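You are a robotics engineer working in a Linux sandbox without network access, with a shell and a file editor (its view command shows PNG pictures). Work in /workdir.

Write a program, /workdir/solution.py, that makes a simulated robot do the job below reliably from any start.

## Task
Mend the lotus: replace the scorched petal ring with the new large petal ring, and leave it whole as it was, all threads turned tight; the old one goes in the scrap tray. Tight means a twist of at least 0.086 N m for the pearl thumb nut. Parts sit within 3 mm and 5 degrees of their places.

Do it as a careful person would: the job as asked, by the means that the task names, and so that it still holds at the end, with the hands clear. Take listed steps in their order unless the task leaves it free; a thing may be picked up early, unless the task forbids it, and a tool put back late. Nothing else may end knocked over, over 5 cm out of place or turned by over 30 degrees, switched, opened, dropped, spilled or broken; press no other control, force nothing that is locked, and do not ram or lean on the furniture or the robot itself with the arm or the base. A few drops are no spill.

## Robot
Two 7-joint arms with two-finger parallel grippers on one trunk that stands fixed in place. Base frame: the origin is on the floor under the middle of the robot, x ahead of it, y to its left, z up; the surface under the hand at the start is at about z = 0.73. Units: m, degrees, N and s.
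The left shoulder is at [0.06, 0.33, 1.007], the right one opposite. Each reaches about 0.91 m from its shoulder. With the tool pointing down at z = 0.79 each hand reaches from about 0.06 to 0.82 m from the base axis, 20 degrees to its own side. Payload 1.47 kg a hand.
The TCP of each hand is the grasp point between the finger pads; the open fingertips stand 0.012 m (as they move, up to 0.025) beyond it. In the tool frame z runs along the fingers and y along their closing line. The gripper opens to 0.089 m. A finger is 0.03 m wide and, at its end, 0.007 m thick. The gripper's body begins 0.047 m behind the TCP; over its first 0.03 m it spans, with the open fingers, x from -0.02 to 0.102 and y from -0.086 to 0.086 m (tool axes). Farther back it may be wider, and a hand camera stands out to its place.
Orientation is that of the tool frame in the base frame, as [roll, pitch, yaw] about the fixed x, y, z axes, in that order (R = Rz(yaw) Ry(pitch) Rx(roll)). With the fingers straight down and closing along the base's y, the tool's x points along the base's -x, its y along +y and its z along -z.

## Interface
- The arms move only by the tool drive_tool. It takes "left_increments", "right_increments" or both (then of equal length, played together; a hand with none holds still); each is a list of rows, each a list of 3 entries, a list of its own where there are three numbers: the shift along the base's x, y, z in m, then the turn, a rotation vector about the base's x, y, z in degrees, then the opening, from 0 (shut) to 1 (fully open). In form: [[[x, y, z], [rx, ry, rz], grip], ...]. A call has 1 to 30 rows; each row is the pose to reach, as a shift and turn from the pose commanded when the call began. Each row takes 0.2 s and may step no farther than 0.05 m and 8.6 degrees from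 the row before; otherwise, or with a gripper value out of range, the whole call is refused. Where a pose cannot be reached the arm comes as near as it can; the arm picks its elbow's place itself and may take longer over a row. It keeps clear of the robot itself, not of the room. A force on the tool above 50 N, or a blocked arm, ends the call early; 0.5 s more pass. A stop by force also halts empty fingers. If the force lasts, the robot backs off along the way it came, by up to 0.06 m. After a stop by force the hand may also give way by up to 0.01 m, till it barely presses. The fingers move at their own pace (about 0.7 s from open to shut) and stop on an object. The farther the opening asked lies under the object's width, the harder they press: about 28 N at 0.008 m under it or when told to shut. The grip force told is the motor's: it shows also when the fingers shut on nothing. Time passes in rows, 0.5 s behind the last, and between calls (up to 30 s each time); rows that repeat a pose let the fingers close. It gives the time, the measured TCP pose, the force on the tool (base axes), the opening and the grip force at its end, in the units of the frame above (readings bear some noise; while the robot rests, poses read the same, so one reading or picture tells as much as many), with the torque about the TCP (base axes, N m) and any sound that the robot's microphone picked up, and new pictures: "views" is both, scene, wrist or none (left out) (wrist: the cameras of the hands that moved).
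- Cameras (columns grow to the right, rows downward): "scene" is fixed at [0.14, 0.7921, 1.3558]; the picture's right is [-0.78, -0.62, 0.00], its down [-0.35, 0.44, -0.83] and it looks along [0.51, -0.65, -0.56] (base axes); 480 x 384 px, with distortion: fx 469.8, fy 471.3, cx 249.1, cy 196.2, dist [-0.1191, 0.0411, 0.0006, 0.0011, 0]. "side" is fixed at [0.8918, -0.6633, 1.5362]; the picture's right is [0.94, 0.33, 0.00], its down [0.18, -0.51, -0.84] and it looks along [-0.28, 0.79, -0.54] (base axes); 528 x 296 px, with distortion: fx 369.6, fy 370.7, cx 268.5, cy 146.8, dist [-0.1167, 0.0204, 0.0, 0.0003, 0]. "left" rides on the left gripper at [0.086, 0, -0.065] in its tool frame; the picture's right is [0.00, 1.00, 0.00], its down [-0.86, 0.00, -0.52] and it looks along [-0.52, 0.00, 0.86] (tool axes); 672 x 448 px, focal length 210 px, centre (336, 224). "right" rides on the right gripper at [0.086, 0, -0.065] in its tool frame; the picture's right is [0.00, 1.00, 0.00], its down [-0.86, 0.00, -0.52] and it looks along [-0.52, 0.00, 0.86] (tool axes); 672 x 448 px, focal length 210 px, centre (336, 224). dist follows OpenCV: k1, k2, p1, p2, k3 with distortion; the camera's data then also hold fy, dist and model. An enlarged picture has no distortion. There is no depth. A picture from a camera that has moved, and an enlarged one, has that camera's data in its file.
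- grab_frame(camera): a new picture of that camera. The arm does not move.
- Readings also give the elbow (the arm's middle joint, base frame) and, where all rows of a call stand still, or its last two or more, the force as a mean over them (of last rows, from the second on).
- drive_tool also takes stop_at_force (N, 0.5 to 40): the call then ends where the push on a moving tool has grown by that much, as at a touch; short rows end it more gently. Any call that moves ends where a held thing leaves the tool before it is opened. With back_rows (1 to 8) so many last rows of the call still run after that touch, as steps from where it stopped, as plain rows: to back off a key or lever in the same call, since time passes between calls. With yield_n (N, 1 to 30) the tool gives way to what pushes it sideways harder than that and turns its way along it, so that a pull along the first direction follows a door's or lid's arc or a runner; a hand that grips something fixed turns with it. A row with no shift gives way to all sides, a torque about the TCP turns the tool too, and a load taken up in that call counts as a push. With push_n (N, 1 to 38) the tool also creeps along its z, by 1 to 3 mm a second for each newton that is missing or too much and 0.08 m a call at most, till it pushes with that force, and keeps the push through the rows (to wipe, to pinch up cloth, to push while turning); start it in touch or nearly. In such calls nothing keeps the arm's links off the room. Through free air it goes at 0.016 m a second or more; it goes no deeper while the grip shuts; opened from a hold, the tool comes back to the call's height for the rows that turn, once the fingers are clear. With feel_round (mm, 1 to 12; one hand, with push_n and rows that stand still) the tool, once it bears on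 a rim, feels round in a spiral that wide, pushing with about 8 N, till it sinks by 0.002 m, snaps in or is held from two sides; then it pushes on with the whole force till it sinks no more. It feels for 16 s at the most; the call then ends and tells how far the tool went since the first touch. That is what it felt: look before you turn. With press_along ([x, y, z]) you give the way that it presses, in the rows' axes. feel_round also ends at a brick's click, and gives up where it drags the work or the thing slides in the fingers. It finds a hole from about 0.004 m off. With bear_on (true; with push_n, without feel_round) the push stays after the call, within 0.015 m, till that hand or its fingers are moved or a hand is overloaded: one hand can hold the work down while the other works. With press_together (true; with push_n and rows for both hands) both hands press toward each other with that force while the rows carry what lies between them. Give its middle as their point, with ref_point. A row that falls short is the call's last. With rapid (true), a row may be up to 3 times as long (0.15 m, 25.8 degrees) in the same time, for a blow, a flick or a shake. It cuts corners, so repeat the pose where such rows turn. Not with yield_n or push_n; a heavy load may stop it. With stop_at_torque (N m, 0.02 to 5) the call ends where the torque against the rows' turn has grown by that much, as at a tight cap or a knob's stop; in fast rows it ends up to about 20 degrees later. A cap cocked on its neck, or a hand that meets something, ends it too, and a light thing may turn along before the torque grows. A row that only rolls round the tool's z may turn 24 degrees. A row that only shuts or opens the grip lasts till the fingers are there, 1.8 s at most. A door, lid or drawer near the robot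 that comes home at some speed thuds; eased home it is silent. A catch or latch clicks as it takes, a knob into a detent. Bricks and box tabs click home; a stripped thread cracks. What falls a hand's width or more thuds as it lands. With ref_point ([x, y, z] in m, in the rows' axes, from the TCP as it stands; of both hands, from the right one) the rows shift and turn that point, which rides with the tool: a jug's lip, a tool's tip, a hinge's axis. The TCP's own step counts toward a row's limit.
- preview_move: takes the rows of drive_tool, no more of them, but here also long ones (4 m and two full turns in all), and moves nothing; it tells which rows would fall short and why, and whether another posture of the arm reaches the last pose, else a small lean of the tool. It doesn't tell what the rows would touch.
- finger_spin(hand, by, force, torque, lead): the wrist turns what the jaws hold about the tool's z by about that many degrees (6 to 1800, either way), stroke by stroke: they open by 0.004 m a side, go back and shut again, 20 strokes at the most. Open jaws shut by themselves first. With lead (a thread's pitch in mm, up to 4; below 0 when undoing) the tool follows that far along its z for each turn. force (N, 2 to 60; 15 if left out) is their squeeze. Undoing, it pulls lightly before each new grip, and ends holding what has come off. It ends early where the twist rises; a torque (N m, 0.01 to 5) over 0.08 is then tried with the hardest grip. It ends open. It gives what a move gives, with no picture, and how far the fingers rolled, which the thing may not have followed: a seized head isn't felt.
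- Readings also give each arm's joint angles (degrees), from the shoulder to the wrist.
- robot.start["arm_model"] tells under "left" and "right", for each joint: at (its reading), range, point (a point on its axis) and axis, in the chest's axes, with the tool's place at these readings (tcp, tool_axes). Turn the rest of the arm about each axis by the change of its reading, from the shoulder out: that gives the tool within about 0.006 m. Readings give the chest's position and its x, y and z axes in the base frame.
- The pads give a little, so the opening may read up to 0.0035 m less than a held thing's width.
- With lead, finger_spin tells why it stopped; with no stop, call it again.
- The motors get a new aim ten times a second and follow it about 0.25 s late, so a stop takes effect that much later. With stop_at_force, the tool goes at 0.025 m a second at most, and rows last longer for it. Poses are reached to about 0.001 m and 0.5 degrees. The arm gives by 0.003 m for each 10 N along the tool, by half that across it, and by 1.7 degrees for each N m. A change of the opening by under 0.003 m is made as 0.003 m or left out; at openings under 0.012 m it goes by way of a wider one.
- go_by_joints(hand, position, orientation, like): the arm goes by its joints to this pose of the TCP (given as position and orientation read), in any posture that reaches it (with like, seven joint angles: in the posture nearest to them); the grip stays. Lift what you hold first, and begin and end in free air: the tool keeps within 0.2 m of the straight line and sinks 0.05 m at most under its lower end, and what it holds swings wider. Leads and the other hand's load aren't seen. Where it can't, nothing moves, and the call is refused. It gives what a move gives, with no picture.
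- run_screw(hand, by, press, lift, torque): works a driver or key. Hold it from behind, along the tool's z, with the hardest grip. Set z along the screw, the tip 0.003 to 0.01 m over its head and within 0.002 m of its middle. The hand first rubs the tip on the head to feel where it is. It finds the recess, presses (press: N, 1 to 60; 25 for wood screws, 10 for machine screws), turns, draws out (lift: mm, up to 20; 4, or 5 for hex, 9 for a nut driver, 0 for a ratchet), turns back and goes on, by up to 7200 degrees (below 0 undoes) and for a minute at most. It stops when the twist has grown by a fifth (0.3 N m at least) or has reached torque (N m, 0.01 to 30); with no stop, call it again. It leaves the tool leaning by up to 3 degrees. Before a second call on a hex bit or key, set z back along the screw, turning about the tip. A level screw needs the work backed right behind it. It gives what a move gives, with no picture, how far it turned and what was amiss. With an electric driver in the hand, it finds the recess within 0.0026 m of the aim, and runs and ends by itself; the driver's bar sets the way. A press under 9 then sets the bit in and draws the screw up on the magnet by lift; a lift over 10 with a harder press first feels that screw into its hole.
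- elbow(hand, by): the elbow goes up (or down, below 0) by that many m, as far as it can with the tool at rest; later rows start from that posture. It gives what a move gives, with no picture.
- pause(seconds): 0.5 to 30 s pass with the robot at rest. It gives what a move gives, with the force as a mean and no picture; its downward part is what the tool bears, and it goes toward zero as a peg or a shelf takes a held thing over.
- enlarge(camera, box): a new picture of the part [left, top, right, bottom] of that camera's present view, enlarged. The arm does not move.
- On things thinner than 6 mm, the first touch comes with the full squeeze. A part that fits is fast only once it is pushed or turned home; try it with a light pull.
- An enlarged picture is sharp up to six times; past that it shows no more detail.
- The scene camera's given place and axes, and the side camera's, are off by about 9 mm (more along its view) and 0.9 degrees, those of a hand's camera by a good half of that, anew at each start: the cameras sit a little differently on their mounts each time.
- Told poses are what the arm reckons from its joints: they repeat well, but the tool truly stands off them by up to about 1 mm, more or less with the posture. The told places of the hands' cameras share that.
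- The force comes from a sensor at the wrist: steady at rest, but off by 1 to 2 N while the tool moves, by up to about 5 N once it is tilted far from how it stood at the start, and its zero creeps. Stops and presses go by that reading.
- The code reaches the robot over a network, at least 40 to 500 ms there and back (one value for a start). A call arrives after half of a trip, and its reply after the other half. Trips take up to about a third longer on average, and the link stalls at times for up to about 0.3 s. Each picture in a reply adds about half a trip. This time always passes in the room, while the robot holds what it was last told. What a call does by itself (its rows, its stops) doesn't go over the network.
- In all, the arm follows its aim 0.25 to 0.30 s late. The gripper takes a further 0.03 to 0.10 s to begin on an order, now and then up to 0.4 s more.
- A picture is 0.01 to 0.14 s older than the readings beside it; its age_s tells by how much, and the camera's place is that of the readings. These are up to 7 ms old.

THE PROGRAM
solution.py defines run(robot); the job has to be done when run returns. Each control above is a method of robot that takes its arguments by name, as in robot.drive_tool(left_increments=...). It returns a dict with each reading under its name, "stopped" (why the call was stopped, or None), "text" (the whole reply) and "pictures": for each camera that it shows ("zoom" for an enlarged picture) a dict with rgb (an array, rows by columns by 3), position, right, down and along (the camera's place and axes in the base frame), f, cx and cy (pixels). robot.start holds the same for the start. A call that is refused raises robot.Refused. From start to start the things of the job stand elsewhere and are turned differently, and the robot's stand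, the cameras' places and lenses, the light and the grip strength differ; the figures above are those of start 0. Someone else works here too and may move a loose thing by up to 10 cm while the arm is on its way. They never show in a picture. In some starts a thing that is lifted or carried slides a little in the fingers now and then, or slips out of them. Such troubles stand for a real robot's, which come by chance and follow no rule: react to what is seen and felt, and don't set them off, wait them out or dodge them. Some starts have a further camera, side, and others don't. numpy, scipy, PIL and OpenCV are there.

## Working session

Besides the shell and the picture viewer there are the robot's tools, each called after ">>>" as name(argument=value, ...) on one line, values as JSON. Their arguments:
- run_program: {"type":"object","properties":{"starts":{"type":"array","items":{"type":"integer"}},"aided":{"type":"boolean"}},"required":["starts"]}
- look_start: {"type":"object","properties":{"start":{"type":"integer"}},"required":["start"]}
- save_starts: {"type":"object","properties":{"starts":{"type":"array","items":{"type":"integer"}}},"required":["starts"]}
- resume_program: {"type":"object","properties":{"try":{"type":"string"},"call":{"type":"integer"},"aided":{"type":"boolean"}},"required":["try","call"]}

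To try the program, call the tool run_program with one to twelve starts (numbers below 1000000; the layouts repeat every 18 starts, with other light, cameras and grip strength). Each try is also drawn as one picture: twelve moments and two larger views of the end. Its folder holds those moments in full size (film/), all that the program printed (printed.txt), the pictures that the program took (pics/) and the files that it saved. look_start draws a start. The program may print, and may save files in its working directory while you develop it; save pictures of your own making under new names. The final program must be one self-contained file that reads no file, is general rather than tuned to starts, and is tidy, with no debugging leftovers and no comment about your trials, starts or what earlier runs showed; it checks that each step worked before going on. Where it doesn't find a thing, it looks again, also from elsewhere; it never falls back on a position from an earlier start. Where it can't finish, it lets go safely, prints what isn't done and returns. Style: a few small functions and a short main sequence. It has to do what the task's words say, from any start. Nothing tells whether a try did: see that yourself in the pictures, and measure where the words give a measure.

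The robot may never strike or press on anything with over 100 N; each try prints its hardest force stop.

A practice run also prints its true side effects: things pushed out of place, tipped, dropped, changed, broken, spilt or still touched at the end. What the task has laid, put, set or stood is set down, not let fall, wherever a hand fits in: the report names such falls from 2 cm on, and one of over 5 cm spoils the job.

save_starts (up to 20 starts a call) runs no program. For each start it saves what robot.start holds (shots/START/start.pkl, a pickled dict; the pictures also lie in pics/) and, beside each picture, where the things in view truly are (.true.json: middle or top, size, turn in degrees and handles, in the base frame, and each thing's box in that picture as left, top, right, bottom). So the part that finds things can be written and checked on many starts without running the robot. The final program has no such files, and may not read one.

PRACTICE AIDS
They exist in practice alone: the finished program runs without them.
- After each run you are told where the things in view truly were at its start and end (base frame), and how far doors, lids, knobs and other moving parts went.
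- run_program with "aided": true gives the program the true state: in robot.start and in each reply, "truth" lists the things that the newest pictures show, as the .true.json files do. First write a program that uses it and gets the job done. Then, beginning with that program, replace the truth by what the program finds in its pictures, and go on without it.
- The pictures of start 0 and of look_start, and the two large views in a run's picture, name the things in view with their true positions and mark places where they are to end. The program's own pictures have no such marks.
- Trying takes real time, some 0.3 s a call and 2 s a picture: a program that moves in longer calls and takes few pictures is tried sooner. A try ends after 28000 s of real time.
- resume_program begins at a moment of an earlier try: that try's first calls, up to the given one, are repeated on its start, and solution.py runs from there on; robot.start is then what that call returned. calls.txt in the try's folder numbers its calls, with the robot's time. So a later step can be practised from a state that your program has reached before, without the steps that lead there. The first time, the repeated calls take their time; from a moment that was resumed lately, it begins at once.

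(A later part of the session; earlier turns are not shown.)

```bash
cd /workdir && ls && cat build.sh && wc -l c_vis.py c_map.py c_job.py && cat c_job.py
```

```text
C.pkl
M.pkl
R.pkl
S.pkl
aided.py
brief.sh
build.sh
bundle.pkl
bundle.py
c0.py
c_dev.py
c_job.py
c_job_v1.py
c_job_v2.py
c_map.py
c_map_v1.py
c_vis.py
core.py
d2.py
dev.py
e1.py
e10.py
e2.py
e3.py
e4.py
e5.py
e6.py
e7.py
e8.py
e9.py
f0.py
f1.py
k0.py
k1.pkl
k1.py
k2.py
k3.py
k4.py
kin.py
lib.py
m0.py
m1.py
m2.py
models.py
mont.py
mounts0.pkl
n0.py
n1.py
o0.txt
o1.txt
pics
runs
shots
solution.py
start0
summ.py
t1.py
t2.py
v
vis.py
x_drop.py
#!/bin/sh
cd /workdir; cat c_vis.py c_map.py c_job.py > core.py
case "$1" in final) cp core.py solution.py;; *) cat core.py c_dev.py $1 > solution.py;; esac
python -c "import solution" && wc -l core.py
  391 c_vis.py
   80 c_map.py
  800 c_job.py
 1271 total


# ---------------------------------------------------------------- the hand and its camera

OPEN = 0.0887
LOW_LEAN, HIGH_LEAN = -60, 20
EASY_TWIST = 35


def down(yaw, lean=0.0):
    """The hand pointing down; a positive lean lowers its camera's side."""
    return about('z', yaw) * about('y', 180 - lean)


def heading(at):
    return np.degrees(np.arctan2(at[1] - SHOULDER[1], at[0] - SHOULDER[0]))


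def twist(pose):
    """The hand's yaw from the arm's heading; the wrist allows 15 to 345 degrees."""
    return (pose.yaw - heading(pose.at)) % 360


def overhead(x, y, z, twisted=EASY_TWIST):
    at = np.array([x, y, z])
    return Pose(at, down(heading(at) + twisted))


def pointing(at, turn, distance):
    """The pose that points the fingers at a point from some distance."""
    return Pose(at - turn.apply(UP * distance), turn)


def within_reach(pose):
    """The pose, drawn toward the shoulder if the wrist would be too far from it."""
    wrist = pose.place(-0.247 * UP) - SHOULDER
    beyond = np.hypot(*wrist[:2]) - 0.076 - np.sqrt(max(0, 0.632 ** 2 - wrist[2] ** 2))
    return pose.shifted(-unit(wrist * LEVEL) * max(0, beyond))


def route(start, end, step):
    """Poses a row apart that lead from one pose to another, turning the wrist the way that it can go."""
    swing = twist(end) + heading(end.at) - twist(start) - heading(start.at)
    tip = (about('z', -swing) * end.turn * start.turn.inv()).as_rotvec(degrees=True)
    count = int(np.linalg.norm(end.at - start.at) / step + (abs(swing) + np.linalg.norm(tip)) / 8) + 1
    for share in np.arange(1, count + 1) / count:
        turn = about('z', share * swing) * Rotation.from_rotvec(share * tip, degrees=True) * start.turn
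        yield within_reach(Pose(start.at + share * (end.at - start.at), turn))


def finger_length(opening):
    lengths = [24.6, 25.3, 25, 24.3, 23.3, 21.8, 18.8, 12.5]
    return np.interp(opening / MM, [0, 19, 28, 38, 48, 58, 70, 89], lengths) * MM


def hand_points(opening):
    """Points all over the fingers, body, wrist and camera, in the tool's frame."""
    half, tip = opening / 2 / MM, finger_length(opening) / MM
    flank = [(12, half + 8, tip), (15, half + 8, tip - 3), (15, half + 15, 0), (20, half + 45, -30),
             (40, 55, -55), (45, 45, -100), (45, 45, -280)]
    ribs = flank, np.multiply(flank, [-1, 1, 1]), [(40, 18, -47), (105, 18, -47), (105, 18, -90)]
    points = np.concatenate([np.r_[rib, resample(rib, 15)] for rib in ribs]) * MM
    return np.concatenate([points * [1, across, 1] for across in np.linspace(-1, 1, 5)])


class Hand:
    """A hand, with the part that it holds (load) and that part's pose in the tool's frame (hold)."""

    def __init__(self, robot, side):
        self.robot, self.side, self.load, self.hold = robot, side, None, None
        self.last = {}          # where things were last held or seen
        self.dropped = set()    # parts that slipped and have not been set down since
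        self.adopt(robot.start)

    def adopt(self, reply):
        self.reply = reply
        self.aim, self.opening = self.pose, min(OPEN, self.read('grip_width'))

    def read(self, name):
        return np.array(self.reply[f'{self.side}_{name}'], float)

    @property
    def pose(self):
        return Pose(self.read('position'), Rotation.from_euler('xyz', self.read('orientation'), degrees=True))

    @property
    def force(self):
        return self.read('ft_force')

    def holds(self, part):
        return self.read('finger_force') > 8 and abs(self.read('grip_width') - part.width) < 5 * MM

    def play(self, rows, trust=0.0, **options):
        """Play rows of shift, turn and opening, and tell whether they ran out; trust weighs the pose read then."""
        increments = [[shift.tolist(), turn.tolist(), float(min(1, opening / OPEN))] for shift, turn, opening in rows]
        self.reply = self.robot.drive_tool(**{f'{self.side}_increments': increments}, views='none', **options)
        shift, turn, self.opening = rows[-1]
        aim = self.aim.nudged(np.r_[shift / MM, turn])
        off, askew = aim.step_to(self.pose)
        arrived = not self.reply['stopped'] and np.linalg.norm(off) < 6 * MM and np.linalg.norm(askew) < 6
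        self.aim = aim.nudged(np.r_[off / MM, askew] * trust) if arrived else self.pose
        if self.load:
            self.check_load()
        return arrived

    def check_load(self):
        part = self.load
        self.last[part] = self.pose * self.hold
        if not self.holds(part):
            self.load = None
            self.dropped.add(part)
            raise Slipped(f'the {part.name} slipped out of the fingers')

    def go(self, *stops, step=0.035, trust=0.3, **options):
        """Move through some poses, and tell whether the last was reached."""
        poses = [pose for start, end in zip((self.aim,) + stops, stops) for pose in route(start, end, step)]
        calls = [poses[first:first + 21] for first in range(0, len(poses), 21)]
        return all(self.play([(*self.aim.step_to(pose), self.opening) for pose in call], trust, **options)
                   for call in calls)

    def move(self, *stops):
        if not self.go(*stops):
            raise Mishap('the hand was held up on its way')

    def shift(self, by, **options):
        return self.go(self.aim.shifted(by), trust=0, **options)

    def grip(self, opening):
        if abs(opening - self.opening) > MM:
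            self.play([(NONE, NONE, opening)] * 2)

    def release(self):
        part, self.load = self.load, None
        self.dropped.discard(part)
        self.grip(part.width + 0.012)


class Camera:
    """The camera on a hand."""

    def __init__(self, hand):
        self.hand, self.correction = hand, Pose(NONE, UNTURNED)
        self.lens = View(hand.reply['pictures'][hand.side], self.correction)
        self.lens.camera = hand.pose.inv() * self.lens.camera

    def wide(self):
        hand = self.hand
        nearest = hand.pose.place(np.array([0.035, 0, 0.04] if hand.load else [0.02, 0, 0.026]))
        return View(hand.robot.grab_frame(camera=hand.side)['pictures'][hand.side], self.correction, nearest)

    def close(self, point, radius):
        """An enlarged view of what lies round a point."""
        point = self.hand.pose.inv().place(point)
        half = int(np.clip(self.lens.scale(point) * radius / MM, 38, 220)) // 2 * np.array([3, 2])
        middle = np.clip(self.lens.project(point), half, self.lens.size - half).astype(int)
        reply = self.hand.robot.enlarge(camera=self.hand.side, box=np.r_[middle - half, middle + half].tolist())
        return View(reply['pictures']['zoom'], self.correction)

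    def calibrate(self):
        """Find how the camera sits on its mount from where it shows the fingers; tell whether that worked."""
        self.hand.grip(0.04)
        tool = self.hand.pose
        view = self.close(tool.at, 0.033)
        guesses = [tool.shifted(view.camera.turn.apply(np.array(offset) * MM))
                   for offset in product((-8, 0, 8), (-8, 0, 8), range(-20, 21, 3))]
        score, seen = fit(view, fingers_shape(self.hand.read('grip_width')), guesses, 0.006, [9, 9, 9, 1, 1, 1])
        if score > 0.6:
            self.correction = view.camera.inv() * tool * seen.inv() * view.camera
            self.lens.camera = self.lens.camera * self.correction
        return score > 0.6


# ---------------------------------------------------------------- getting about

CARRY = TABLE + 0.19
NUT_FOOT = TABLE + 0.11
STEM_TIP = NUT_FOOT + 0.008
OVER_LOTUS = NUT_FOOT + 0.053
LOTUS_OUTLINE = [(0.057, 0.02), (0.04, 0.045), (0.03, 0.1), (0.01, 0.13)]       # radius and height
USUAL_POSTURE = [17, -5, 0, 100, 0, 85, -155]
LOOKOUTS = [overhead(0.52, 0.2, 1.08, 22), overhead(0.64, 0.17, 1.04, 22), overhead(0.38, 0.12, 1.0),
            overhead(0.6, 0.1, 0.98, 180), overhead(0.55, -0.05, 1.0), overhead(0.52, 0.33, 1.0),
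            overhead(0.4, -0.05, 0.98, 90), overhead(0.42, 0.3, 0.98, 300)]


class Bench:
    """The working hand, its camera, and what is known of the things on the table."""

    def __init__(self, robot):
        self.hand = Hand(robot, 'left')
        self.camera, self.table, self.last = Camera(self.hand), Table(), self.hand.last
        self.stem = None        # the tight nut's foot
        self.seats = {}         # where the parts belong on the stem
        self.misses = 0         # failed tries in a row at picking a part up
        self.strokes = 0        # that it took to get the nut off
        self.tight = False


def clearance(bench, points, but=None):
    """How far points keep from the lotus, the tray's wall and the loose parts but one."""
    height, gaps = points[..., 2] - TABLE, []
    for radius, top in LOTUS_OUTLINE:
        gaps.append(np.maximum(apart(points, bench.stem) - radius, height - top))
    for thing, pose in bench.last.items():
        if thing is TRAY:
            gaps.append(np.maximum(abs(off_middle(pose, points) - 0.05) - 0.003, height - 0.024))
        elif thing is not but:
            gaps.append(np.maximum(apart(points, pose.place(MIDDLE)) - thing.radius, height - 0.022))
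    return np.min(gaps, 0)


def off_middle(tray, points):
    return abs(tray.inv().place(points)[..., :2]).max(-1)


def awkwardness(pose, favourite=EASY_TWIST):
    """A penalty for a pose that the arm reaches badly or not at all."""
    turned, (least, most) = twist(pose), (15, 345) if pose.tilt > 147 else (65, 125)
    beyond = apart(within_reach(pose).at, pose.at) / MM
    return 0.1 * abs(turned - favourite) + 1000 * (not least < turned < most) + 4 * beyond


def kept_over(pose, points, floor):
    """The pose, raised if some of its points would lie under a floor."""
    return pose.shifted(UP * max(0, floor - pose.place(points)[:, 2].min()))


def roomiest(bench, options, opening, part=None, favourite=EASY_TWIST, ignored=None):
    """Of (penalty, pose) options for the hand, the pose that best keeps it clear of all but a part."""
    table, hull, ignored = bench.table, hand_points(opening), ignored or part
    to_things = table.to_things(ignored, bench.last.get(ignored))
    least, best = np.inf, None
    for penalty, pose in sorted(options, key=lambda option: option[0]):
        if penalty < least:
            raised = kept_over(pose, hull, TABLE)
            points = raised.place(hull)
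            gaps = np.min([np.maximum(table.under(to_things, points), 0.5 * (points[:, 2] - TABLE - 0.026)),
                           table.under(table.to_tall, points), clearance(bench, points, part)], 0) / MM
            penalty += 2 * max(0, 20 - gaps.min()) + 10 * np.maximum(0, 6 - gaps).sum()
            penalty += 4 * (raised.at - pose.at)[2] / MM + awkwardness(raised, favourite)
            least, best = (penalty, raised) if penalty < least else (least, best)
    return best


def travel(bench, goal):
    """Go to a pose above all things, and turn the wrist at the end of the way that has more room."""
    start = bench.hand.aim
    height = OVER_LOTUS if apart(start.at, goal.at) < 0.01 and not bench.hand.load else CARRY
    ends = [within_reach(pose.raised_to(max(height, pose.at[2]))) for pose in (start, goal)]
    roomy = max(ends, key=lambda pose: bench.table.under(bench.table.to_tall, pose.at)).at
    before, after = (Pose(roomy, about('z', heading(roomy) - heading(pose.at)) * pose.turn) for pose in ends)
    stops = [ends[0], before, Pose(roomy, down(after.yaw)), after, ends[1]]
    bench.hand.move(*[stop for last, stop in zip([start] + stops, stops) if not stop.is_near(last)], goal)


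def go_home(hand):
    """Rise, and go to the first lookout in the arm's usual posture."""
    home = LOOKOUTS[0]
    hand.go(hand.aim.raised_to(max(home.at[2], hand.aim.at[2])))
    hand.adopt(hand.robot.go_by_joints(hand=hand.side, position=home.at.tolist(), like=USUAL_POSTURE,
                                       orientation=home.turn.as_euler('xyz', degrees=True).tolist()))


def vantage(bench, at):
    """A pose that points the hand, and with it the camera, at a place on the table."""
    hand, place = bench.hand, at * LEVEL + UP * TABLE
    options = [(lean, pointing(place, down(yaw, lean), (CARRY - TABLE) / np.cos(np.radians(lean))))
               for yaw in range(0, 360, 15) for lean in (0, 10, 20, 30)]
    return roomiest(bench, options, hand.opening, favourite=twist(hand.aim) if hand.load else EASY_TWIST)


def survey(bench, pose):
    """Bring the map up to date from a pose."""
    travel(bench, pose)
    view = bench.camera.wide()
    bench.table.update(view)
    return view


# ---------------------------------------------------------------- finding things

ON_STEM, ON_TABLE, LOOSE = [2, 2, 1, 1.5, 1.5, 5], [3, 3, 1.5, 2, 2, 5], [3, 3, 4, 5, 5, 5]
LOOK_ALIKES = {NUT: POD, POD: NUT, NEW: OLD, OLD: NEW}
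UPPER_PARTS = (NUT, POD, CROWN, SMALL, SILVER)


def has_colour(bench, view, part, pose):
    shown = sample(colours(view.rgb), view.project(pose.place(part.shape.skin[None, ::20]))).mean((0, 1))
    own, other = (np.linalg.norm((shown - bench.table.colour - one.colour) / [0.15, 0.45, 1.2])
                  for one in (part, LOOK_ALIKES.get(part, part)))
    return own <= min(2, other)


def recognise(bench, thing, guesses, reach, spread):
    """Look closely for a thing near some poses; give its pose if its outline and colour are there."""
    view = bench.camera.close(guesses[0].place(MIDDLE), thing.radius + reach + 0.01)
    if thing is TRAY:
        rough = [pose for _, pose in slide(view, thing.shape, guesses, reach, 1.0, 0.3)[:3]]
        return next((pose for score, pose in slide(view, thing.shape, rough, 3 * MM, 1.0, 0.3) if score > 0.6), None)
    enough, (score, pose) = 0.2 if thing is OLD else 0.45, fit(view, thing.shape, guesses, reach, spread)
    if thing.flat and enough / 3 < score < enough:
        enough, (score, pose) = enough + 0.1, fit(view, thing.shape, leaning(pose), 0.004, LOOSE)
    return pose if score > enough and has_colour(bench, view, thing, pose) else None


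def find(bench, thing):
    """Look for a thing on the table: where it was last, and then from several lookouts."""
    last = [bench.last[thing].place(MIDDLE) * LEVEL + UP * TABLE] if thing in bench.last else []
    turns = standing(thing) + ([] if thing is TRAY else toppled(thing))
< truncated lines 380-510 >
..., favourite):
    """Take a part from the table, after a last look from just above it."""
    hand, opening = bench.hand, part.width + 0.014
    planned = roomiest(bench, grasps(part, pose), opening, part, favourite)
    hand.grip(opening)
    travel(bench, planned.shifted(UP * 0.03))
    guesses = [Pose(pose.at + UP * rise * MM, about('z', spin) * pose.turn)
               for rise in (0, 2, 4, 7) for spin in (0, -4, 4)]
    seen = recognise(bench, part, guesses, 0.008, ON_TABLE)
    if not seen:
        raise Mishap(f'the {part.name} is no longer where it was')
    grasp = min((grasp for _, grasp in grasps(part, seen)), key=lambda one: (one.inv() * planned).turn.magnitude())
    grasp = kept_over(grasp, hand_points(opening), max(TABLE, seen.place(part.shape.skin)[:, 2].min()) - MM)
    if apart(within_reach(grasp).at, grasp.at) > 0.003:
        raise Mishap(f'the {part.name} lies out of reach')
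    close_on(hand, part, seen, grasp)
    hand.move(hand.aim.shifted(UP * 0.012))


def slide_out(bench, part, pose):
    """Slide a hemmed-in part into the open, with the shut fingers on top of it."""
    hand, middle = bench.hand, pose.place(MIDDLE)
    paths = middle + polar(np.linspace(0.01, 0.04, 7), np.arange(0, 360, 10)[:, None], 0)
    room = np.minimum(0.04, bench.table.under(bench.table.to_things(part, pose), paths[:, -1]))
    far = np.maximum(0, apart(paths[:, -1], SHOULDER) - 0.65)
    way = paths[np.argmax(2 * clearance(bench, paths, part).min(1) + room - 2 * far), -1] - middle
    top = middle * LEVEL + UP * pose.place(part.shape.skin)[:, 2].max()
    touch = roomiest(bench, [(2 * abs(lean), pointing(top, down(yaw, lean), finger_length(0)))
                             for yaw in range(0, 360, 15) for lean in (0, -10, 10, -20, 20)], 0, part)
    hand.grip(0)
    travel(bench, touch.shifted(UP * 0.02))
    hand.go(touch.shifted(-UP * 0.012), step=0.002, stop_at_force=2)
    hand.go(hand.aim.shifted(way), step=0.003, trust=1, push_n=3, stop_at_force=8)
    hand.move(hand.aim.shifted(UP * 0.03))
    bench.last[part] = pose.shifted(way)


def take(bench, part, pose):
    """Take a part from where it is; after a miss from another side, and after two by way of sliding it out."""
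    if is_on_stem(bench, pose):
        return take_off(bench, part, pose)
    survey(bench, vantage(bench, pose.at))
    bench.misses += 1
    if bench.misses % 3 == 0:
        slide_out(bench, part, pose)
        raise Mishap(f'the {part.name} had to be slid into the open')
    pick_up(bench, part, pose, EASY_TWIST if bench.misses % 3 == 1 else 270)
    bench.misses = 0


# ---------------------------------------------------------------- putting

def free_spots(bench):
    """Bare places near the lotus, on the robot's side of it, the best first."""
    table, cells = bench.table, bench.table.cells
    room = np.minimum(distance_to(table.kind != BARE), clearance(bench, cells, bench.hand.load))
    from_stem = apart(cells, bench.stem)
    faults = [10 * (0.07 - room), 10 * (0.135 - from_stem), 3 * (abs(apart(cells, SHOULDER) - 0.47) - 0.12),
              2 * (0.2 - table.to_tall), cells[..., 0] - bench.stem[0] + 0.06]
    return table.peaks(1 / (from_stem + np.maximum(0, faults).sum(0)), 0.04, 0)


def releases(hand, spots):
    """(penalty, pose) of the hand for setting its part on one of some spots: upright, or else on its side."""
    lying = [resting(hand.load, NONE, down(0, lean) * hand.hold.turn) for lean in range(LOW_LEAN, HIGH_LEAN + 1, 5)]
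    tilts = [(pose.tilt if pose.tilt < 32 else 50 + abs(pose.tilt - 88), pose * hand.hold.inv()) for pose in lying]
    for (tilt, pose), yaw in product(sorted(tilts, key=lambda option: option[0])[:7], range(0, 360, 15)):
        turned = Pose(NONE, about('z', yaw)) * pose
        yield from ((3 * tilt + 5 * rank, turned.shifted(spot)) for rank, spot in enumerate(spots))


def set_down(bench, spots, inside=None):
    """Set the held part down on the best of some spots, and let go once it rests there."""
    hand, part = bench.hand, bench.hand.load
    goal = roomiest(bench, releases(hand, spots), part.width + 0.012, part, twist(hand.aim), inside)
    travel(bench, goal.shifted(UP * 0.014))
    if hand.go(goal.shifted(-UP * 0.012), step=0.002, stop_at_force=2) or hand.pose.at[2] > goal.at[2] + 0.009:
        raise Mishap(f'the {part.name} did not come to rest where it should')
    hand.release()
    hand.move(hand.aim.shifted(UP * 0.02))


def park(bench):
    survey(bench, vantage(bench, free_spots(bench)[0]))
    set_down(bench, free_spots(bench))


def hover(bench):
    """The hand's pose that holds its part upright just over the stem's tip, turned as it belongs."""
    part = bench.hand.load
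    feet = [Pose(bench.stem, about('z', bench.seats[part].yaw + spin)).raised_to(STEM_TIP + 0.007)
            for spin in np.arange(0, 360, 10 if part is NUT else part.period)]
    return min((foot * bench.hand.hold.inv() for foot in feet), key=awkwardness)


def over_stem(bench):
    """Bring the held part over the stem, as the camera shows it in the fingers; give the force read in free air."""
    hand, part = bench.hand, bench.hand.load
    travel(bench, hover(bench).shifted(UP * 0.005))
    guesses = [(hand.pose * hand.hold).shifted(UP * rise * MM) for rise in (0, -2.5, 2.5, -5, 5, -7.5, 7.5)]
    seen = recognise(bench, part, guesses, 0.008, LOOSE)
    if seen:
        hand.hold = hand.pose.inv() * (seen if seen.tilt > 3 else Pose(seen.at, about('z', seen.yaw)))
    if not seen or 180 - hover(bench).tilt > (5 if part is NUT else 12):
        raise Mishap(f'the {part.name} sits askew in the fingers')
    hand.move(hover(bench))
    return hand.force


def feel_down(hand, depth, zero):
    """Lower the held part over the stem's tip, giving way sideways, and searching round where it is blocked."""
    start = hand.aim.at
    search = (polar(1 + turn // 360, turn, 0) * MM for turn in range(0, 6000, 137))
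    for _ in range(40):
        push, left = hand.force - zero, hand.aim.at[2] - start[2] + depth
        side, sideways = push * LEVEL, np.hypot(*push[:2])
        if push[2] > 2:
            hand.shift(UP * 2.5 * MM)
            hand.shift(unit(side) * 0.6 * MM if sideways > 0.7 else (start + next(search) - hand.aim.at) * LEVEL)
        elif left < 0.1 * MM and sideways < 1.5:
            return
        else:
            hand.shift(side * 0.18 * MM * (sideways > 0.8) - UP * np.clip(left, 0, 2 * MM) * (sideways < 2))
    raise Mishap(f'the {hand.load.name} does not go onto the stem')


def put_on(bench):
    """Slide the held part down the stem until it rests on what is below."""
    hand, part = bench.hand, bench.hand.load
    zero = over_stem(bench)
    seat = hand.aim.at[2] - (hand.aim * hand.hold).at[2] + NUT_FOOT + part.seat
    hand.shift(-UP * 0.004)
    feel_down(hand, 0.014, zero)
    if hand.go(hand.aim.raised_to(seat + 0.003), step=0.004, trust=0, stop_at_force=4):
        hand.go(hand.aim.raised_to(seat - 0.004), step=0.001, trust=0, stop_at_force=2)
    hand.release()
    hand.move(hand.aim.raised_to(OVER_LOTUS))


# ---------------------------------------------------------------- the nut

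PITCH = 0.0008
WOUND, UNWOUND = 25, 325        # the wrist's twist at the ends of a stroke
TIGHT = 0.13                    # N m, half as much again as the task asks


def stroke(hand, to, axis, lead=PITCH, **options):
    """Roll the hand about an upright axis to some twist, following a thread."""
    swing, arm = to - twist(hand.aim), hand.aim.at - axis
    rows = [(about('z', angle).apply(arm) - arm + UP * lead * angle / 360, UP * angle, hand.opening)
            for angle in np.linspace(0, swing, int(abs(swing) / 23) + 2)[1:]]
    return hand.play(rows, **options)


def regrip(bench, to):
    """Take the nut anew, with the wrist wound back to some twist."""
    hand = bench.hand
    hand.load = None
    hand.grip(NUT.width + 0.009)
    hand.shift((bench.stem - hand.aim.at) * LEVEL)
    stroke(hand, to, bench.stem, lead=0)
    hand.grip(NUT.width - 0.009)
    if not hand.holds(NUT):
        raise Mishap(f'the fingers missed the {NUT.name}')
    hand.load, hand.hold = NUT, hand.hold.shifted(-hand.hold.at * LEVEL)


def is_threaded(hand, zero):
    """Pull lightly on the held nut, and tell whether the thread holds it."""
    ease(hand, zero)
    start = hand.aim
    for _ in range(4):
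        hand.shift(UP * 1.5 * MM)
        if (hand.force - zero)[2] < -3.5:
            hand.go(start, trust=0)
            return True
    return False


def unscrew(bench, zero):
    hand, bench.tight = bench.hand, False
    for count in range(1, 16):
        regrip(bench, WOUND)
        stroke(hand, UNWOUND, hand.aim.at)
        if not is_threaded(hand, zero):
            bench.strokes = bench.strokes or count
            return
    hand.release()
    raise Mishap(f'the {NUT.name} does not come off')


def start_thread(bench):
    """Rest the held nut on the stem, turn it back and then forward, and tell whether the thread has taken it."""
    hand = bench.hand
    zero = over_stem(bench)
    hand.shift(-UP * 0.004)
    for _ in range(14):
        push = hand.force - zero
        if push[2] < 2:
            hand.shift(push * LEVEL * 0.15 * MM * (np.hypot(*push[:2]) > 0.8) - UP * MM)
    for to, lead in ((UNWOUND, 0), (WOUND, PITCH)):
        stroke(hand, to, (hand.aim * hand.hold).at, lead)
    return is_threaded(hand, zero)


def screw_on(bench):
    hand = bench.hand
    if not any(start_thread(bench) for _ in range(3)):
        raise Mishap(f'the {NUT.name} does not take to the thread')
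    for _ in range(bench.strokes - 3):
        regrip(bench, UNWOUND)
        if not stroke(hand, WOUND, hand.aim.at, stop_at_torque=0.06):
            break
    hand.load = None
    for _ in range(4):
        if not bench.tight:
            hand.adopt(hand.robot.finger_spin(hand=hand.side, by=1100, force=20, lead=PITCH / MM, torque=TIGHT))
            bench.tight = 'rose to the torque' in str(hand.reply['stopped'])
    hand.grip(NUT.width + 0.014)
    hand.move(hand.aim.raised_to(OVER_LOTUS))


# ---------------------------------------------------------------- the job

REBUILT = (NEW, SILVER, SMALL, CROWN, POD, NUT)


def is_seated(bench, part, pose, slack=1.0):
    seat = bench.seats[part]
    turned = 0 if part is NUT else wrapped(pose.yaw - seat.yaw, part.period)
    off = max(abs(pose.at[2] - seat.at[2]) / 0.002, pose.tilt / 3, abs(turned) / 2.5)
    return is_on_stem(bench, pose) and off < slack and (bench.tight or part is not NUT)


def clear(bench, part):
    """A step toward having a part stand on the table, away from the lotus; True once it does."""
    pose = whereabouts(bench, part)
    around = bench.table.under(bench.table.kind, pose.at + polar(part.radius + 0.02, range(0, 360, 20), 0))
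    if pose.tilt < 15 and apart(pose.at, bench.stem) > 0.1 and np.mean(around > TAKEN) > 0.7:
        return True
    take(bench, part, pose)
    park(bench)


def scrap(bench, part):
    """A step toward having a part laid in the scrap tray; True once it is."""
    tray, pose = find(bench, TRAY), whereabouts(bench, part)
    inside = off_middle(tray, pose.at) < 0.025 and pose.place(MIDDLE)[2] < TABLE + 0.022
    if inside and part not in bench.hand.dropped:
        return True
    take(bench, part, pose)
    if pose.tilt > 35:
        return park(bench)
    set_down(bench, [find(bench, TRAY).at + UP * 0.004], inside=TRAY)


def mount(bench, part):
    """A step toward having a part seated on the lotus; True once it is."""
    pose = whereabouts(bench, part)
    if is_seated(bench, part, pose):
        return True
    try:
        take(bench, part, pose)
        (park if pose.tilt > 35 else screw_on if part is NUT else put_on)(bench)
    except Slipped as mishap:
        print(f'{mishap}; it may have moved the part below')
        recover(bench, part)
        insist(clear, bench, part)
        if part is not REBUILT[0]:
            insist(mount, bench, REBUILT[REBUILT.index(part) - 1])


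def recover(bench, part):
    """After a mishap: set down what the hand holds, or else free the hand and start afresh from above."""
    hand = bench.hand
    if hand.load:
        return park(bench)
    hand.grip(max(hand.opening, part.width + 0.012))
    go_home(hand)


def insist(step, bench, thing):
    """Repeat a step until it finds its goal reached."""
    trouble = None
    for _ in range(14):
        try:
            if trouble:
                recover(bench, thing)
            trouble = None
            if step(bench, thing):
                return
        except (Mishap, bench.hand.robot.Refused) as mishap:
            trouble = mishap
            print(f'{mishap}; trying again')
    raise Unfinished(f'{trouble or f"the {thing.name} does not stay where it is put"}')


def get_ready(bench, robot):
    """Move the idle hand aside, and bring the working one over the table with its camera calibrated."""
    idle = Hand(robot, 'right')
    way = np.array([0.38, -0.32, 1.1]) - idle.aim.at
    idle.play([(way * share, UP * -45 * share, OPEN) for share in np.linspace(0, 1, 21)[1:]])
    go_home(bench.hand)
    for lookout in LOOKOUTS:
        travel(bench, lookout)
        if bench.camera.calibrate():
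            return
    raise Unfinished('the camera does not show the fingers clearly')


def misplaced(bench):
    """The upper parts, from the nut down to the lowest that does not sit as it did."""
    wrong = [k for k, (part, pose) in enumerate(inspect(bench).items()) if not is_seated(bench, part, pose, 1.5)]
    return UPPER_PARTS[:max(wrong, default=-1) + 1]


def take_apart(bench, parts):
    for part in parts:
        insist(clear, bench, part)


def put_together(bench, parts):
    for part in parts:
        insist(mount, bench, part)


def check_lotus(bench):
    """Look the lotus over, and build it up once more if a part has shifted."""
    if parts := misplaced(bench):
        take_apart(bench, parts)
        put_together(bench, parts[::-1])
        if parts := misplaced(bench):
            raise Unfinished(f'the {parts[-1].name} does not sit as it did')


def withdraw(bench):
    """Leave nothing in the hand, and the hand clear of all things."""
    try:
        if bench.hand.load:
            park(bench)
        go_home(bench.hand)
    except (Unfinished, Mishap, bench.hand.robot.Refused) as trouble:
        print(f'The hand could not be cleared: {trouble}.')


def run(robot):
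    bench = Bench(robot)
    try:
        get_ready(bench, robot)
        insist(find_lotus, bench, NUT)
        insist(find, bench, NEW)
        insist(find, bench, TRAY)
        take_apart(bench, UPPER_PARTS)
        insist(scrap, bench, OLD)
        put_together(bench, REBUILT)
        check_lotus(bench)
        insist(scrap, bench, OLD)
        print('The lotus is mended, and the scorched ring lies in the scrap tray.')
    except (Unfinished, Mishap, robot.Refused) as trouble:
        print(f'The job is not done: {trouble}.')
    withdraw(bench)
```

```bash
cd /workdir && cat c_vis.py
```

```text
"""Mend the lotus: swap its scorched petal ring for the new one, with the left hand and its camera."""
from collections import namedtuple
from dataclasses import dataclass
from itertools import product

import cv2
import numpy as np
from scipy.interpolate import PchipInterpolator
from scipy.spatial.transform import Rotation

MM = 0.001
UP, LEVEL, NONE = np.array([[0.0, 0, 1], [1, 1, 0], [0, 0, 0]])
MIDDLE = UP * 0.01      # of a part, from its foot
UNTURNED = Rotation.identity()
SHOULDER = np.array([0.06, 0.33, 1.007])


class Unfinished(Exception):
    """The job cannot go on."""


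class Mishap(Exception):
    """A step went wrong, and may be tried again."""


class Slipped(Mishap):
    """A part has left the fingers."""


# ---------------------------------------------------------------- geometry

@dataclass(frozen=True, eq=False)
class Pose:
    at: np.ndarray
    turn: Rotation

    def __mul__(self, other):
        return Pose(self.place(other.at), self.turn * other.turn)

    def inv(self):
        return Pose(-self.turn.inv().apply(self.at), self.turn.inv())

    def place(self, points):
        return points @ self.turn.as_matrix().T + self.at

    def shifted(self, by):
        return Pose(self.at + by, self.turn)

    def raised_to(self, height):
        return Pose(self.at * LEVEL + UP * height, self.turn)

    def nudged(self, step):
        """The pose shifted (mm) and turned (degrees) by six numbers."""
        return Pose(self.at + step[:3] * MM, Rotation.from_rotvec(step[3:], degrees=True) * self.turn)

    def step_to(self, other):
        """The shift and the turn (degrees) that lead to another pose."""
        return other.at - self.at, (other.turn * self.turn.inv()).as_rotvec(degrees=True)

    def is_near(self, other):
        shift, turn = self.step_to(other)
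        return np.linalg.norm(shift) < 1.5 * MM and np.linalg.norm(turn) < 1

    @property
    def tilt(self):
        return np.degrees(np.arccos(np.clip(self.turn.apply(UP)[2], -1, 1)))

    @property
    def yaw(self):
        x, y, _ = self.turn.apply([0, 1, 0])
        return np.degrees(np.arctan2(-x, y))


def about(axis, degrees):
    return Rotation.from_euler(axis, degrees, degrees=True)


def unit(vectors):
    return vectors / (np.linalg.norm(vectors, axis=-1, keepdims=True) + 1e-12)


def apart(a, b):
    """The level distance between points."""
    return np.linalg.norm(a[..., :2] - b[..., :2], axis=-1)


def wrapped(angle, period):
    return (angle + period / 2) % period - period / 2


# ---------------------------------------------------------------- shapes (mm, from the middle of the foot)

Shape = namedtuple('Shape', 'skin normals lines tangents facing dark')


def polar(r, angle, h):
    r, angle, h = np.broadcast_arrays(r, np.radians(angle), h)
    return np.stack([r * np.cos(angle), r * np.sin(angle), h], -1)


def resample(points, step):
    points = np.array(points, float)
    way = np.r_[0, np.cumsum(np.linalg.norm(np.diff(points, axis=0), axis=1))]
    count = max(2, round(way[-1] / step))
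    return np.stack([np.interp((np.arange(count) + 0.5) / count * way[-1], way, c) for c in points.T], -1)


def surface(grid):
    normals = unit(np.cross(np.gradient(grid, axis=1), np.gradient(grid, axis=0)))
    return grid.reshape(-1, 3), normals.reshape(-1, 3)


def lathe(profile, step=0.45, centre=0.0):
    r, h = resample(profile, step).T[:, :, None]
    return surface(polar(r, np.linspace(0, 360, int(2 * np.pi * r.max() / step)), h) + centre)


def ball(radius, centre):
    return lathe(polar(radius, np.linspace(-60, 88, 20), 0)[:, :2], 0.3, centre)


def line(points, facing=0.0, dark=False):
    return points, unit(np.gradient(points, axis=0)), np.broadcast_to(facing, points.shape), np.full(len(points), dark)


def edge(points, step=0.5):
    return line(resample(points, step))


def circle(r, h, centre=0.0):
    return edge(polar(r, np.arange(0, 361, 3), h) + centre)


def shape(skins, lines):
    """Skins give contours and hide what lies behind them; lines are edges or dark marks."""
    skin, normals = [np.concatenate(c) for c in zip(*skins)] or np.zeros((2, 0, 3))
    points, *rest = [np.concatenate(c) for c in zip(*lines)]
    return Shape(skin * MM, normals, points * MM, *rest)


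def hub():
    return ([lathe([(3.3, 0), (7.6, 0), (7.6, 9), (4.3, 9), (3.3, 8.2), (3.3, 0)])],
            [circle(r, h) for r in (7.6, 4.3) for h in (0, 9)])


def ring_shape(radius):
    skins, lines = hub()
    flare = PchipInterpolator([0.9, 1.5, 3.5, 6.5, 10, 14, 19], [0, 0.177, 0.482, 0.714, 0.883, 0.973, 1])

    def wall(angle, across, h, inset=0.0):
        slope = flare(h, 1) * (radius - 7.5)
        outward = unit(polar(1, angle + 22.5 * across, -slope))
        r = 7.5 + (radius - 7.5) * flare(h) * (1 - 0.055 * across ** 2)
        return polar(r, angle + 22.5 * across, h) - inset * outward, outward

    across, along = np.linspace(-1, 1, int(radius * 1.8) | 1), np.linspace(0, 1, int(radius * 2.8)) ** 1.5
    rim = np.interp(abs(across), [0, 0.25, 0.5, 0.75, 1], [19.5, 17.75, 16.55, 14.95, 12.55])
    for angle in range(0, 360, 45):
        skins.append(surface(wall(angle, across, 0.9 + (rim - 0.9) * along[:, None])[0]))
        lines.append(line(wall(angle, across, rim)[0]))
        for side, (inset, sign) in product((-1, 0, 1), ((0, 1), (0.7, -1))):
            h = 1.3 + (15.3 if side else 16.1) * along[::2]
            vein, outward = wall(angle, side * np.interp(h, [0, 12, 17], [0.544, 0.53, 0.272]), h, inset)
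            lines.append(line(vein, sign * outward, dark=True))
    return shape(skins, lines)


def crown_shape():
    skins, lines = hub()
    path = resample([(7.3, 0, 1.2), (9.5, 0, 2.25), (12.25, 0, 5.8), (13.65, 0, 16.3)], 0.5)
    outward = np.cross([0, 1, 0], unit(np.gradient(path, axis=0)))
    turn = np.linspace(0, 2 * np.pi, 13)[:, None]
    rib = path[:, None] + 0.76 * (outward[:, None] * np.cos(turn) + np.sin(turn) * [0, 1, 0])
    for angle in range(0, 360, 15):
        skins += [surface(rib @ about('z', angle).as_matrix().T), ball(1.36, polar(13.65, angle, 17.3))]
    return shape(skins, lines)


def pod_shape():
    profile = [(3.45, 0), (8.25, 0), (8.25, 7.8), (10.35, 7.8), (10.35, 18), (3.45, 18), (3.45, 0)]
    seeds = [circle(1.04, 18, polar(8.95, angle, 0)) for angle in range(0, 360, 36)]
    return shape([lathe(profile)], [circle(*corner) for corner in profile[:-1]] + seeds)


def nut_shape():
    profile = [(2.6, 0), (7.25, 0), (7.25, 3), (9.55, 3), (9.55, 12.1), (4, 12.1)]
    return shape([lathe(profile), ball(6.26, UP * 15.55)], [circle(7.25, 0), circle(9.4, 3), circle(9.25, 12.1)])


def tray_shape():
    angles = np.arange(0.5, 362, 3)
    corners = polar(40.5 * np.sqrt(2), angles // 90 * 90 + 45, 0)
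    return shape([], [edge(corners + polar(12, angles, 23.5), 1.5)])


def fingers_shape(opening):
    """The straight edges of both fingers in the tool's frame."""
    edges = np.array([
        [(11.5, 0.4, 22.8), (-11.5, 0.4, 22.8)], [(11, 0.4, -15.05), (-11, 0.4, -15.05)],
        [(14.9, 0.4, 20), (14.9, 0.4, -11)], [(-14.9, 0.4, 20), (-14.9, 0.4, -11)],
        [(15, 7.88, 21), (15, 7.88, 7)], [(14.7, 3.3, 23.35), (14.7, 7.3, 23.35)], [(8, 14.5, 8), (8, 14.5, -8)]])
    return shape([], [edge((ends + [0, opening / MM / 2, 0]) * [1, side, 1]) for ends in edges for side in (-1, 1)])


@dataclass(frozen=True, eq=False)
class Thing:
    name: str
    shape: Shape
    radius: float
    period: float           # it looks the same after this turn
    colour: tuple           # greenness, warmth and lightness beside the table's
    seat: float = 0.0       # height of its foot on the stem, from the tight nut's foot
    width: float = 0.0      # between the fingers
    bite: float = 0.0       # height of the fingertips over its foot
    belt: float = 0.0       # height of its widest band
    flat: float = 0.0       # turn of the hand that gives each finger two petals


GOLD, COPPER = (0.17, 1.0, -0.4), (-0.18, 1.15, -0.45)
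NUT = Thing('pearl thumb nut', nut_shape(), 0.0095, 360, (0.05, 0.6, 0.1), 0.0, 0.0186, 0.0025, 0.008)
POD = Thing('seed pod', pod_shape(), 0.0104, 36, (0.25, 0.03, -0.2), -0.018, 0.020, 0.0105, 0.013)
CROWN = Thing('stamen crown', crown_shape(), 0.015, 15, GOLD, -0.027, 0.0283, 0.0115, 0.013)
SMALL = Thing('small petal ring', ring_shape(18.75), 0.019, 45, COPPER, -0.036, 0.0352, 0.0115, 0.016, 22.5)
SILVER = Thing('silver petal ring', ring_shape(23.85), 0.024, 45, (-0.13, 0.1, 0.2), -0.045, 0.0448, 0.0115, 0.016, 22.5)
NEW = Thing('new petal ring', ring_shape(28.9), 0.029, 45, COPPER, -0.054, 0.0544, 0.008, 0.016, 22.5)
OLD = Thing('scorched petal ring', NEW.shape, 0.029, 45, (-0.17, 0.17, -1.15), -0.054, 0.0544, 0.008, 0.016, 22.5)
TRAY = Thing('scrap tray', tray_shape(), 0.055, 90, (-0.13, 0.12, 0.1))


# ---------------------------------------------------------------- fitting shapes to pictures

class View:
    """A picture with its camera; the hand fills its rows from the horizon on."""

    def __init__(self, picture, correction, nearest=NONE):
        self.rgb, self.f = picture['rgb'], picture['f']
        self.size = np.array(self.rgb.shape[1::-1])
        self.centre = np.array([picture['cx'], picture['cy']]) - 0.5
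        axes = np.array([picture['right'], picture['down'], picture['along']]).T
        self.camera = Pose(np.array(picture['position'], float), Rotation.from_matrix(axes)) * correction
        self.tone = cv2.GaussianBlur(np.sqrt(self.rgb.astype(np.float32) + 4), (0, 0), 1.0)
        self.horizon = self.project(nearest)[1]

    def project(self, points):
        seen = (points - self.camera.at) @ self.camera.turn.as_matrix()
        return self.centre + self.f * seen[..., :2] / np.maximum(seen[..., 2:], MM)

    def scale(self, point):
        """Pixels to the millimetre at a point."""
        return self.f * MM / max(0.03, self.camera.inv().place(point)[2])

    def meet(self, pixel, height):
        ray = self.camera.turn.apply(np.r_[(pixel - self.centre) / self.f, 1])
        return self.camera.at + ray * (height - self.camera.at[2]) / ray[2]

    def shows(self, pixels):
        return ((pixels > 2) & (pixels < self.size - 3)).all(-1)


def sample(image, pixels):
    return cv2.remap(image, pixels.astype(np.float32), None, cv2.INTER_LINEAR, borderMode=cv2.BORDER_REPLICATE)


def unhidden(eye, points, skin):
    """Which points the skin leaves in sight, by a coarse depth picture."""
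    if not len(skin):
        return np.ones(len(points), bool)
    rays = np.r_[points, skin] - eye
    depth = np.linalg.norm(rays, axis=1)
    sideways = np.linalg.svd(eye[None])[2][1:]
    cells = (rays @ sideways.T * (np.linalg.norm(eye) / depth / (0.6 * MM))[:, None] // 1).astype(int)
    cells -= cells.min(0) - 3
    nearest = np.full(cells.max(0) + 4, 9, np.float32)
    np.minimum.at(nearest, tuple(cells[len(points):].T), depth[len(points):].astype(np.float32))
    nearest = cv2.dilate(cv2.erode(nearest, np.ones((3, 3))), np.ones((5, 5)))
    return depth[:len(points)] < nearest[tuple(cells[:len(points)].T)] + 1.2 * MM


def outline(view, shape, pose):
    """What a view shows of a shape: points on it, their pixels, the normals there, and which are dark marks."""
    eye = pose.inv().place(view.camera.at)
    slant = np.einsum('ij,ij->i', unit(eye - shape.skin), shape.normals)
    limb = np.flatnonzero(slant[:-1] * slant[1:] < 0)
    limb += abs(slant[limb + 1]) < abs(slant[limb])
    limb = limb[abs(slant[limb]) < 0.3]
    front = np.sum(unit(eye - shape.lines) * shape.facing, 1) >= 0.2 * shape.dark
    points = np.r_[shape.skin[limb], shape.lines[front]]
    tangents = np.r_[unit(np.cross(eye - shape.skin[limb], shape.normals[limb])), shape.tangents[front]]
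    dark = np.r_[np.zeros(len(limb), bool), shape.dark[front]]
    keep = unhidden(eye, points, shape.skin)
    pixels = view.project(pose.place(points[keep]))
    along = unit(view.project(pose.place(points[keep] + tangents[keep] * 0.1 * MM)) - pixels)
    return points[keep], pixels, along[:, ::-1] * [-1, 1], dark[keep]


def grain(view, shrink, faint):
    """The direction of the picture's edges as a doubled angle, weighted by how clear they are."""
    tone = cv2.resize(view.tone, None, fx=shrink, fy=shrink, interpolation=cv2.INTER_AREA)
    gx, gy = cv2.Scharr(tone, -1, 1, 0) / 32, cv2.Scharr(tone, -1, 0, 1) / 32
    xx, yy, xy = (cv2.GaussianBlur(a.sum(2), (0, 0), 0.7) for a in (gx * gx, gy * gy, gx * gy))
    return np.dstack([xx - yy, 2 * xy]) / (xx + yy + faint)[..., None]


def slide(view, shape, poses, reach, cell=0.5, faint=0.03):
    """Slide each pose over the picture to where its outline lies best; give (score, pose), best first."""
    if not poses:
        return []
    scale = view.scale(poses[0].at)
    shrink = min(1.0, 1 / (scale * cell))
    n = int(reach / MM * scale * shrink) + 1
    field = np.pad(grain(view, shrink, faint), [(2 * n, 2 * n), (2 * n, 2 * n), (0, 0)])
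    found = []
    for pose in poses:
        _, pixels, normals, _ = outline(view, shape, pose)
        cells = np.round((pixels + 0.5) * shrink - 0.5).astype(int) + n
        inside = ((cells >= 0) & (cells < np.array(field.shape[1::-1]) - 2 * n)).all(1)
        if inside.mean() > 0.5:
            low, high = cells[inside].min(0), cells[inside].max(0) + 1
            x, y = normals[inside].T
            stamp = np.zeros((*(high - low)[::-1], 2), np.float32)
            np.add.at(stamp, tuple((cells[inside] - low).T[::-1]), np.c_[x * x - y * y, 2 * x * y] / len(cells))
            window = field[low[1]:high[1] + 2 * n, low[0]:high[0] + 2 * n]
            _, score, _, spot = cv2.minMaxLoc(cv2.matchTemplate(window, stamp, cv2.TM_CCORR))
            at = view.meet(view.project(pose.at) + (np.array(spot) - n) / shrink, pose.at[2])
            found.append((score, Pose(at, pose.turn)))
    return sorted(found, key=lambda match: -match[0])


def nearest_edges(view, pixels, normals, dark, reach):
    """How far along its normal the next clear edge or dark mark lies from each pixel, and how clear it is."""
    steps = np.arange(-reach - 2, reach + 2.1, 0.5)
    cut = sample(view.tone, pixels[:, None] + normals[:, None] * steps[:, None])
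    slope = np.linalg.norm(cut[:, 5:-3] - cut[:, 3:-5], axis=2)
    dip = np.maximum(0, (cut[:, 8:] + cut[:, :-8] - 2 * cut[:, 4:-4]).mean(2))
    clear, steps = np.where(dark[:, None], dip / 2, slope), steps[4:-4]
    peaks = clear[:, 1:-1] * (clear[:, 1:-1] >= np.maximum(clear[:, 2:], clear[:, :-2]))
    rows, k = np.arange(len(pixels)), np.argmax(np.sqrt(peaks) * np.exp(-(steps[1:-1] / reach) ** 2), 1)
    a, b, c = (clear[rows, k + d] for d in range(3))
    offset = steps[k + 1] + np.clip(0.25 * (a - c) / (a - 2 * b + c - 1e-9), -0.25, 0.25)
    return offset, view.shows(pixels) * peaks[rows, k] ** 2 / (peaks[rows, k] ** 2 + 0.03)


def refine(view, shape, pose, spread):
    """Pull a pose onto the edges; spread says how far (mm, degrees) it may be off. Gives (score, pose)."""
    step, prior = np.zeros(6), 1 / np.square(spread)
    scale = view.scale(pose.at)
    for reach in (1.2, 1.0, 0.8, 0.6, 0.45, 0.3, 0.3):
        points, pixels, normals, dark = outline(view, shape, pose.nudged(step))
        gaps, clear = nearest_edges(view, pixels, normals, dark, max(2, round(reach * scale)))
        shifts = [view.project(pose.nudged(step + 0.1 * way).place(points)) - pixels for way in np.eye(6)]
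        effect, gaps, change = np.sum(np.array(shifts) * normals, 2).T * 10 / scale, gaps / scale, np.zeros(6)
        for _ in range(4):
            weighted = effect.T * 10 * clear / (1 + ((gaps - effect @ change) / (reach / 3)) ** 2) ** 2
            change = np.linalg.solve(weighted @ effect + np.diag(prior), weighted @ gaps - prior * step)
        step += change
    return np.mean(clear * np.exp(-((gaps - effect @ change) / 0.17) ** 2)), pose.nudged(step)


def fit(view, shape, poses, reach, spread):
    """The best (score, pose) of a shape near any of some guesses."""
    rough = [pose for _, pose in slide(view, shape, poses, reach)[:5]]
    matches = [refine(view, shape, pose, spread) for _, pose in slide(view, shape, rough, 2 * MM)[:4]]
    return max(matches, key=lambda match: match[0], default=(0, None))


def resting(thing, at, turn):
    """The pose of a thing that rests, turned so, on a level surface with its middle over a point."""
    middle = turn.apply(MIDDLE) * LEVEL
    return Pose(at - middle - UP * min(turn.apply(thing.shape.skin)[:, 2], default=0), turn)


def standing(thing, tilt=0):
    """The turns that an upright or upturned thing may have."""
    step = min(10, 0.08 / thing.radius + 1) if thing.period < 360 else 360
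    return [about('z', yaw) * about('y', tilt) for yaw in np.arange(0, thing.period, step)]


def toppled(thing):
    """The turns that a fallen part may have."""
    if thing.flat:
        return standing(thing, 180)
    rolls = (0, 5, 10) if thing is CROWN else (0,)
    return standing(thing, 180) + [about('z', yaw) * about('y', tilt) * about('z', roll)
                                   for yaw in range(0, 360, 8) for tilt in (80, 92, 106, 122) for roll in rolls]


def leaning(pose):
    """Poses near a resting one, for a part that leans on something."""
    middle = pose.place(MIDDLE)
    return [Pose(middle + UP * tilt * 0.35 * MM, Rotation.from_rotvec(polar(tilt, way, 0), degrees=True))
            * pose.shifted(-middle) for tilt in (8, 16) for way in range(0, 360, 30)]
```

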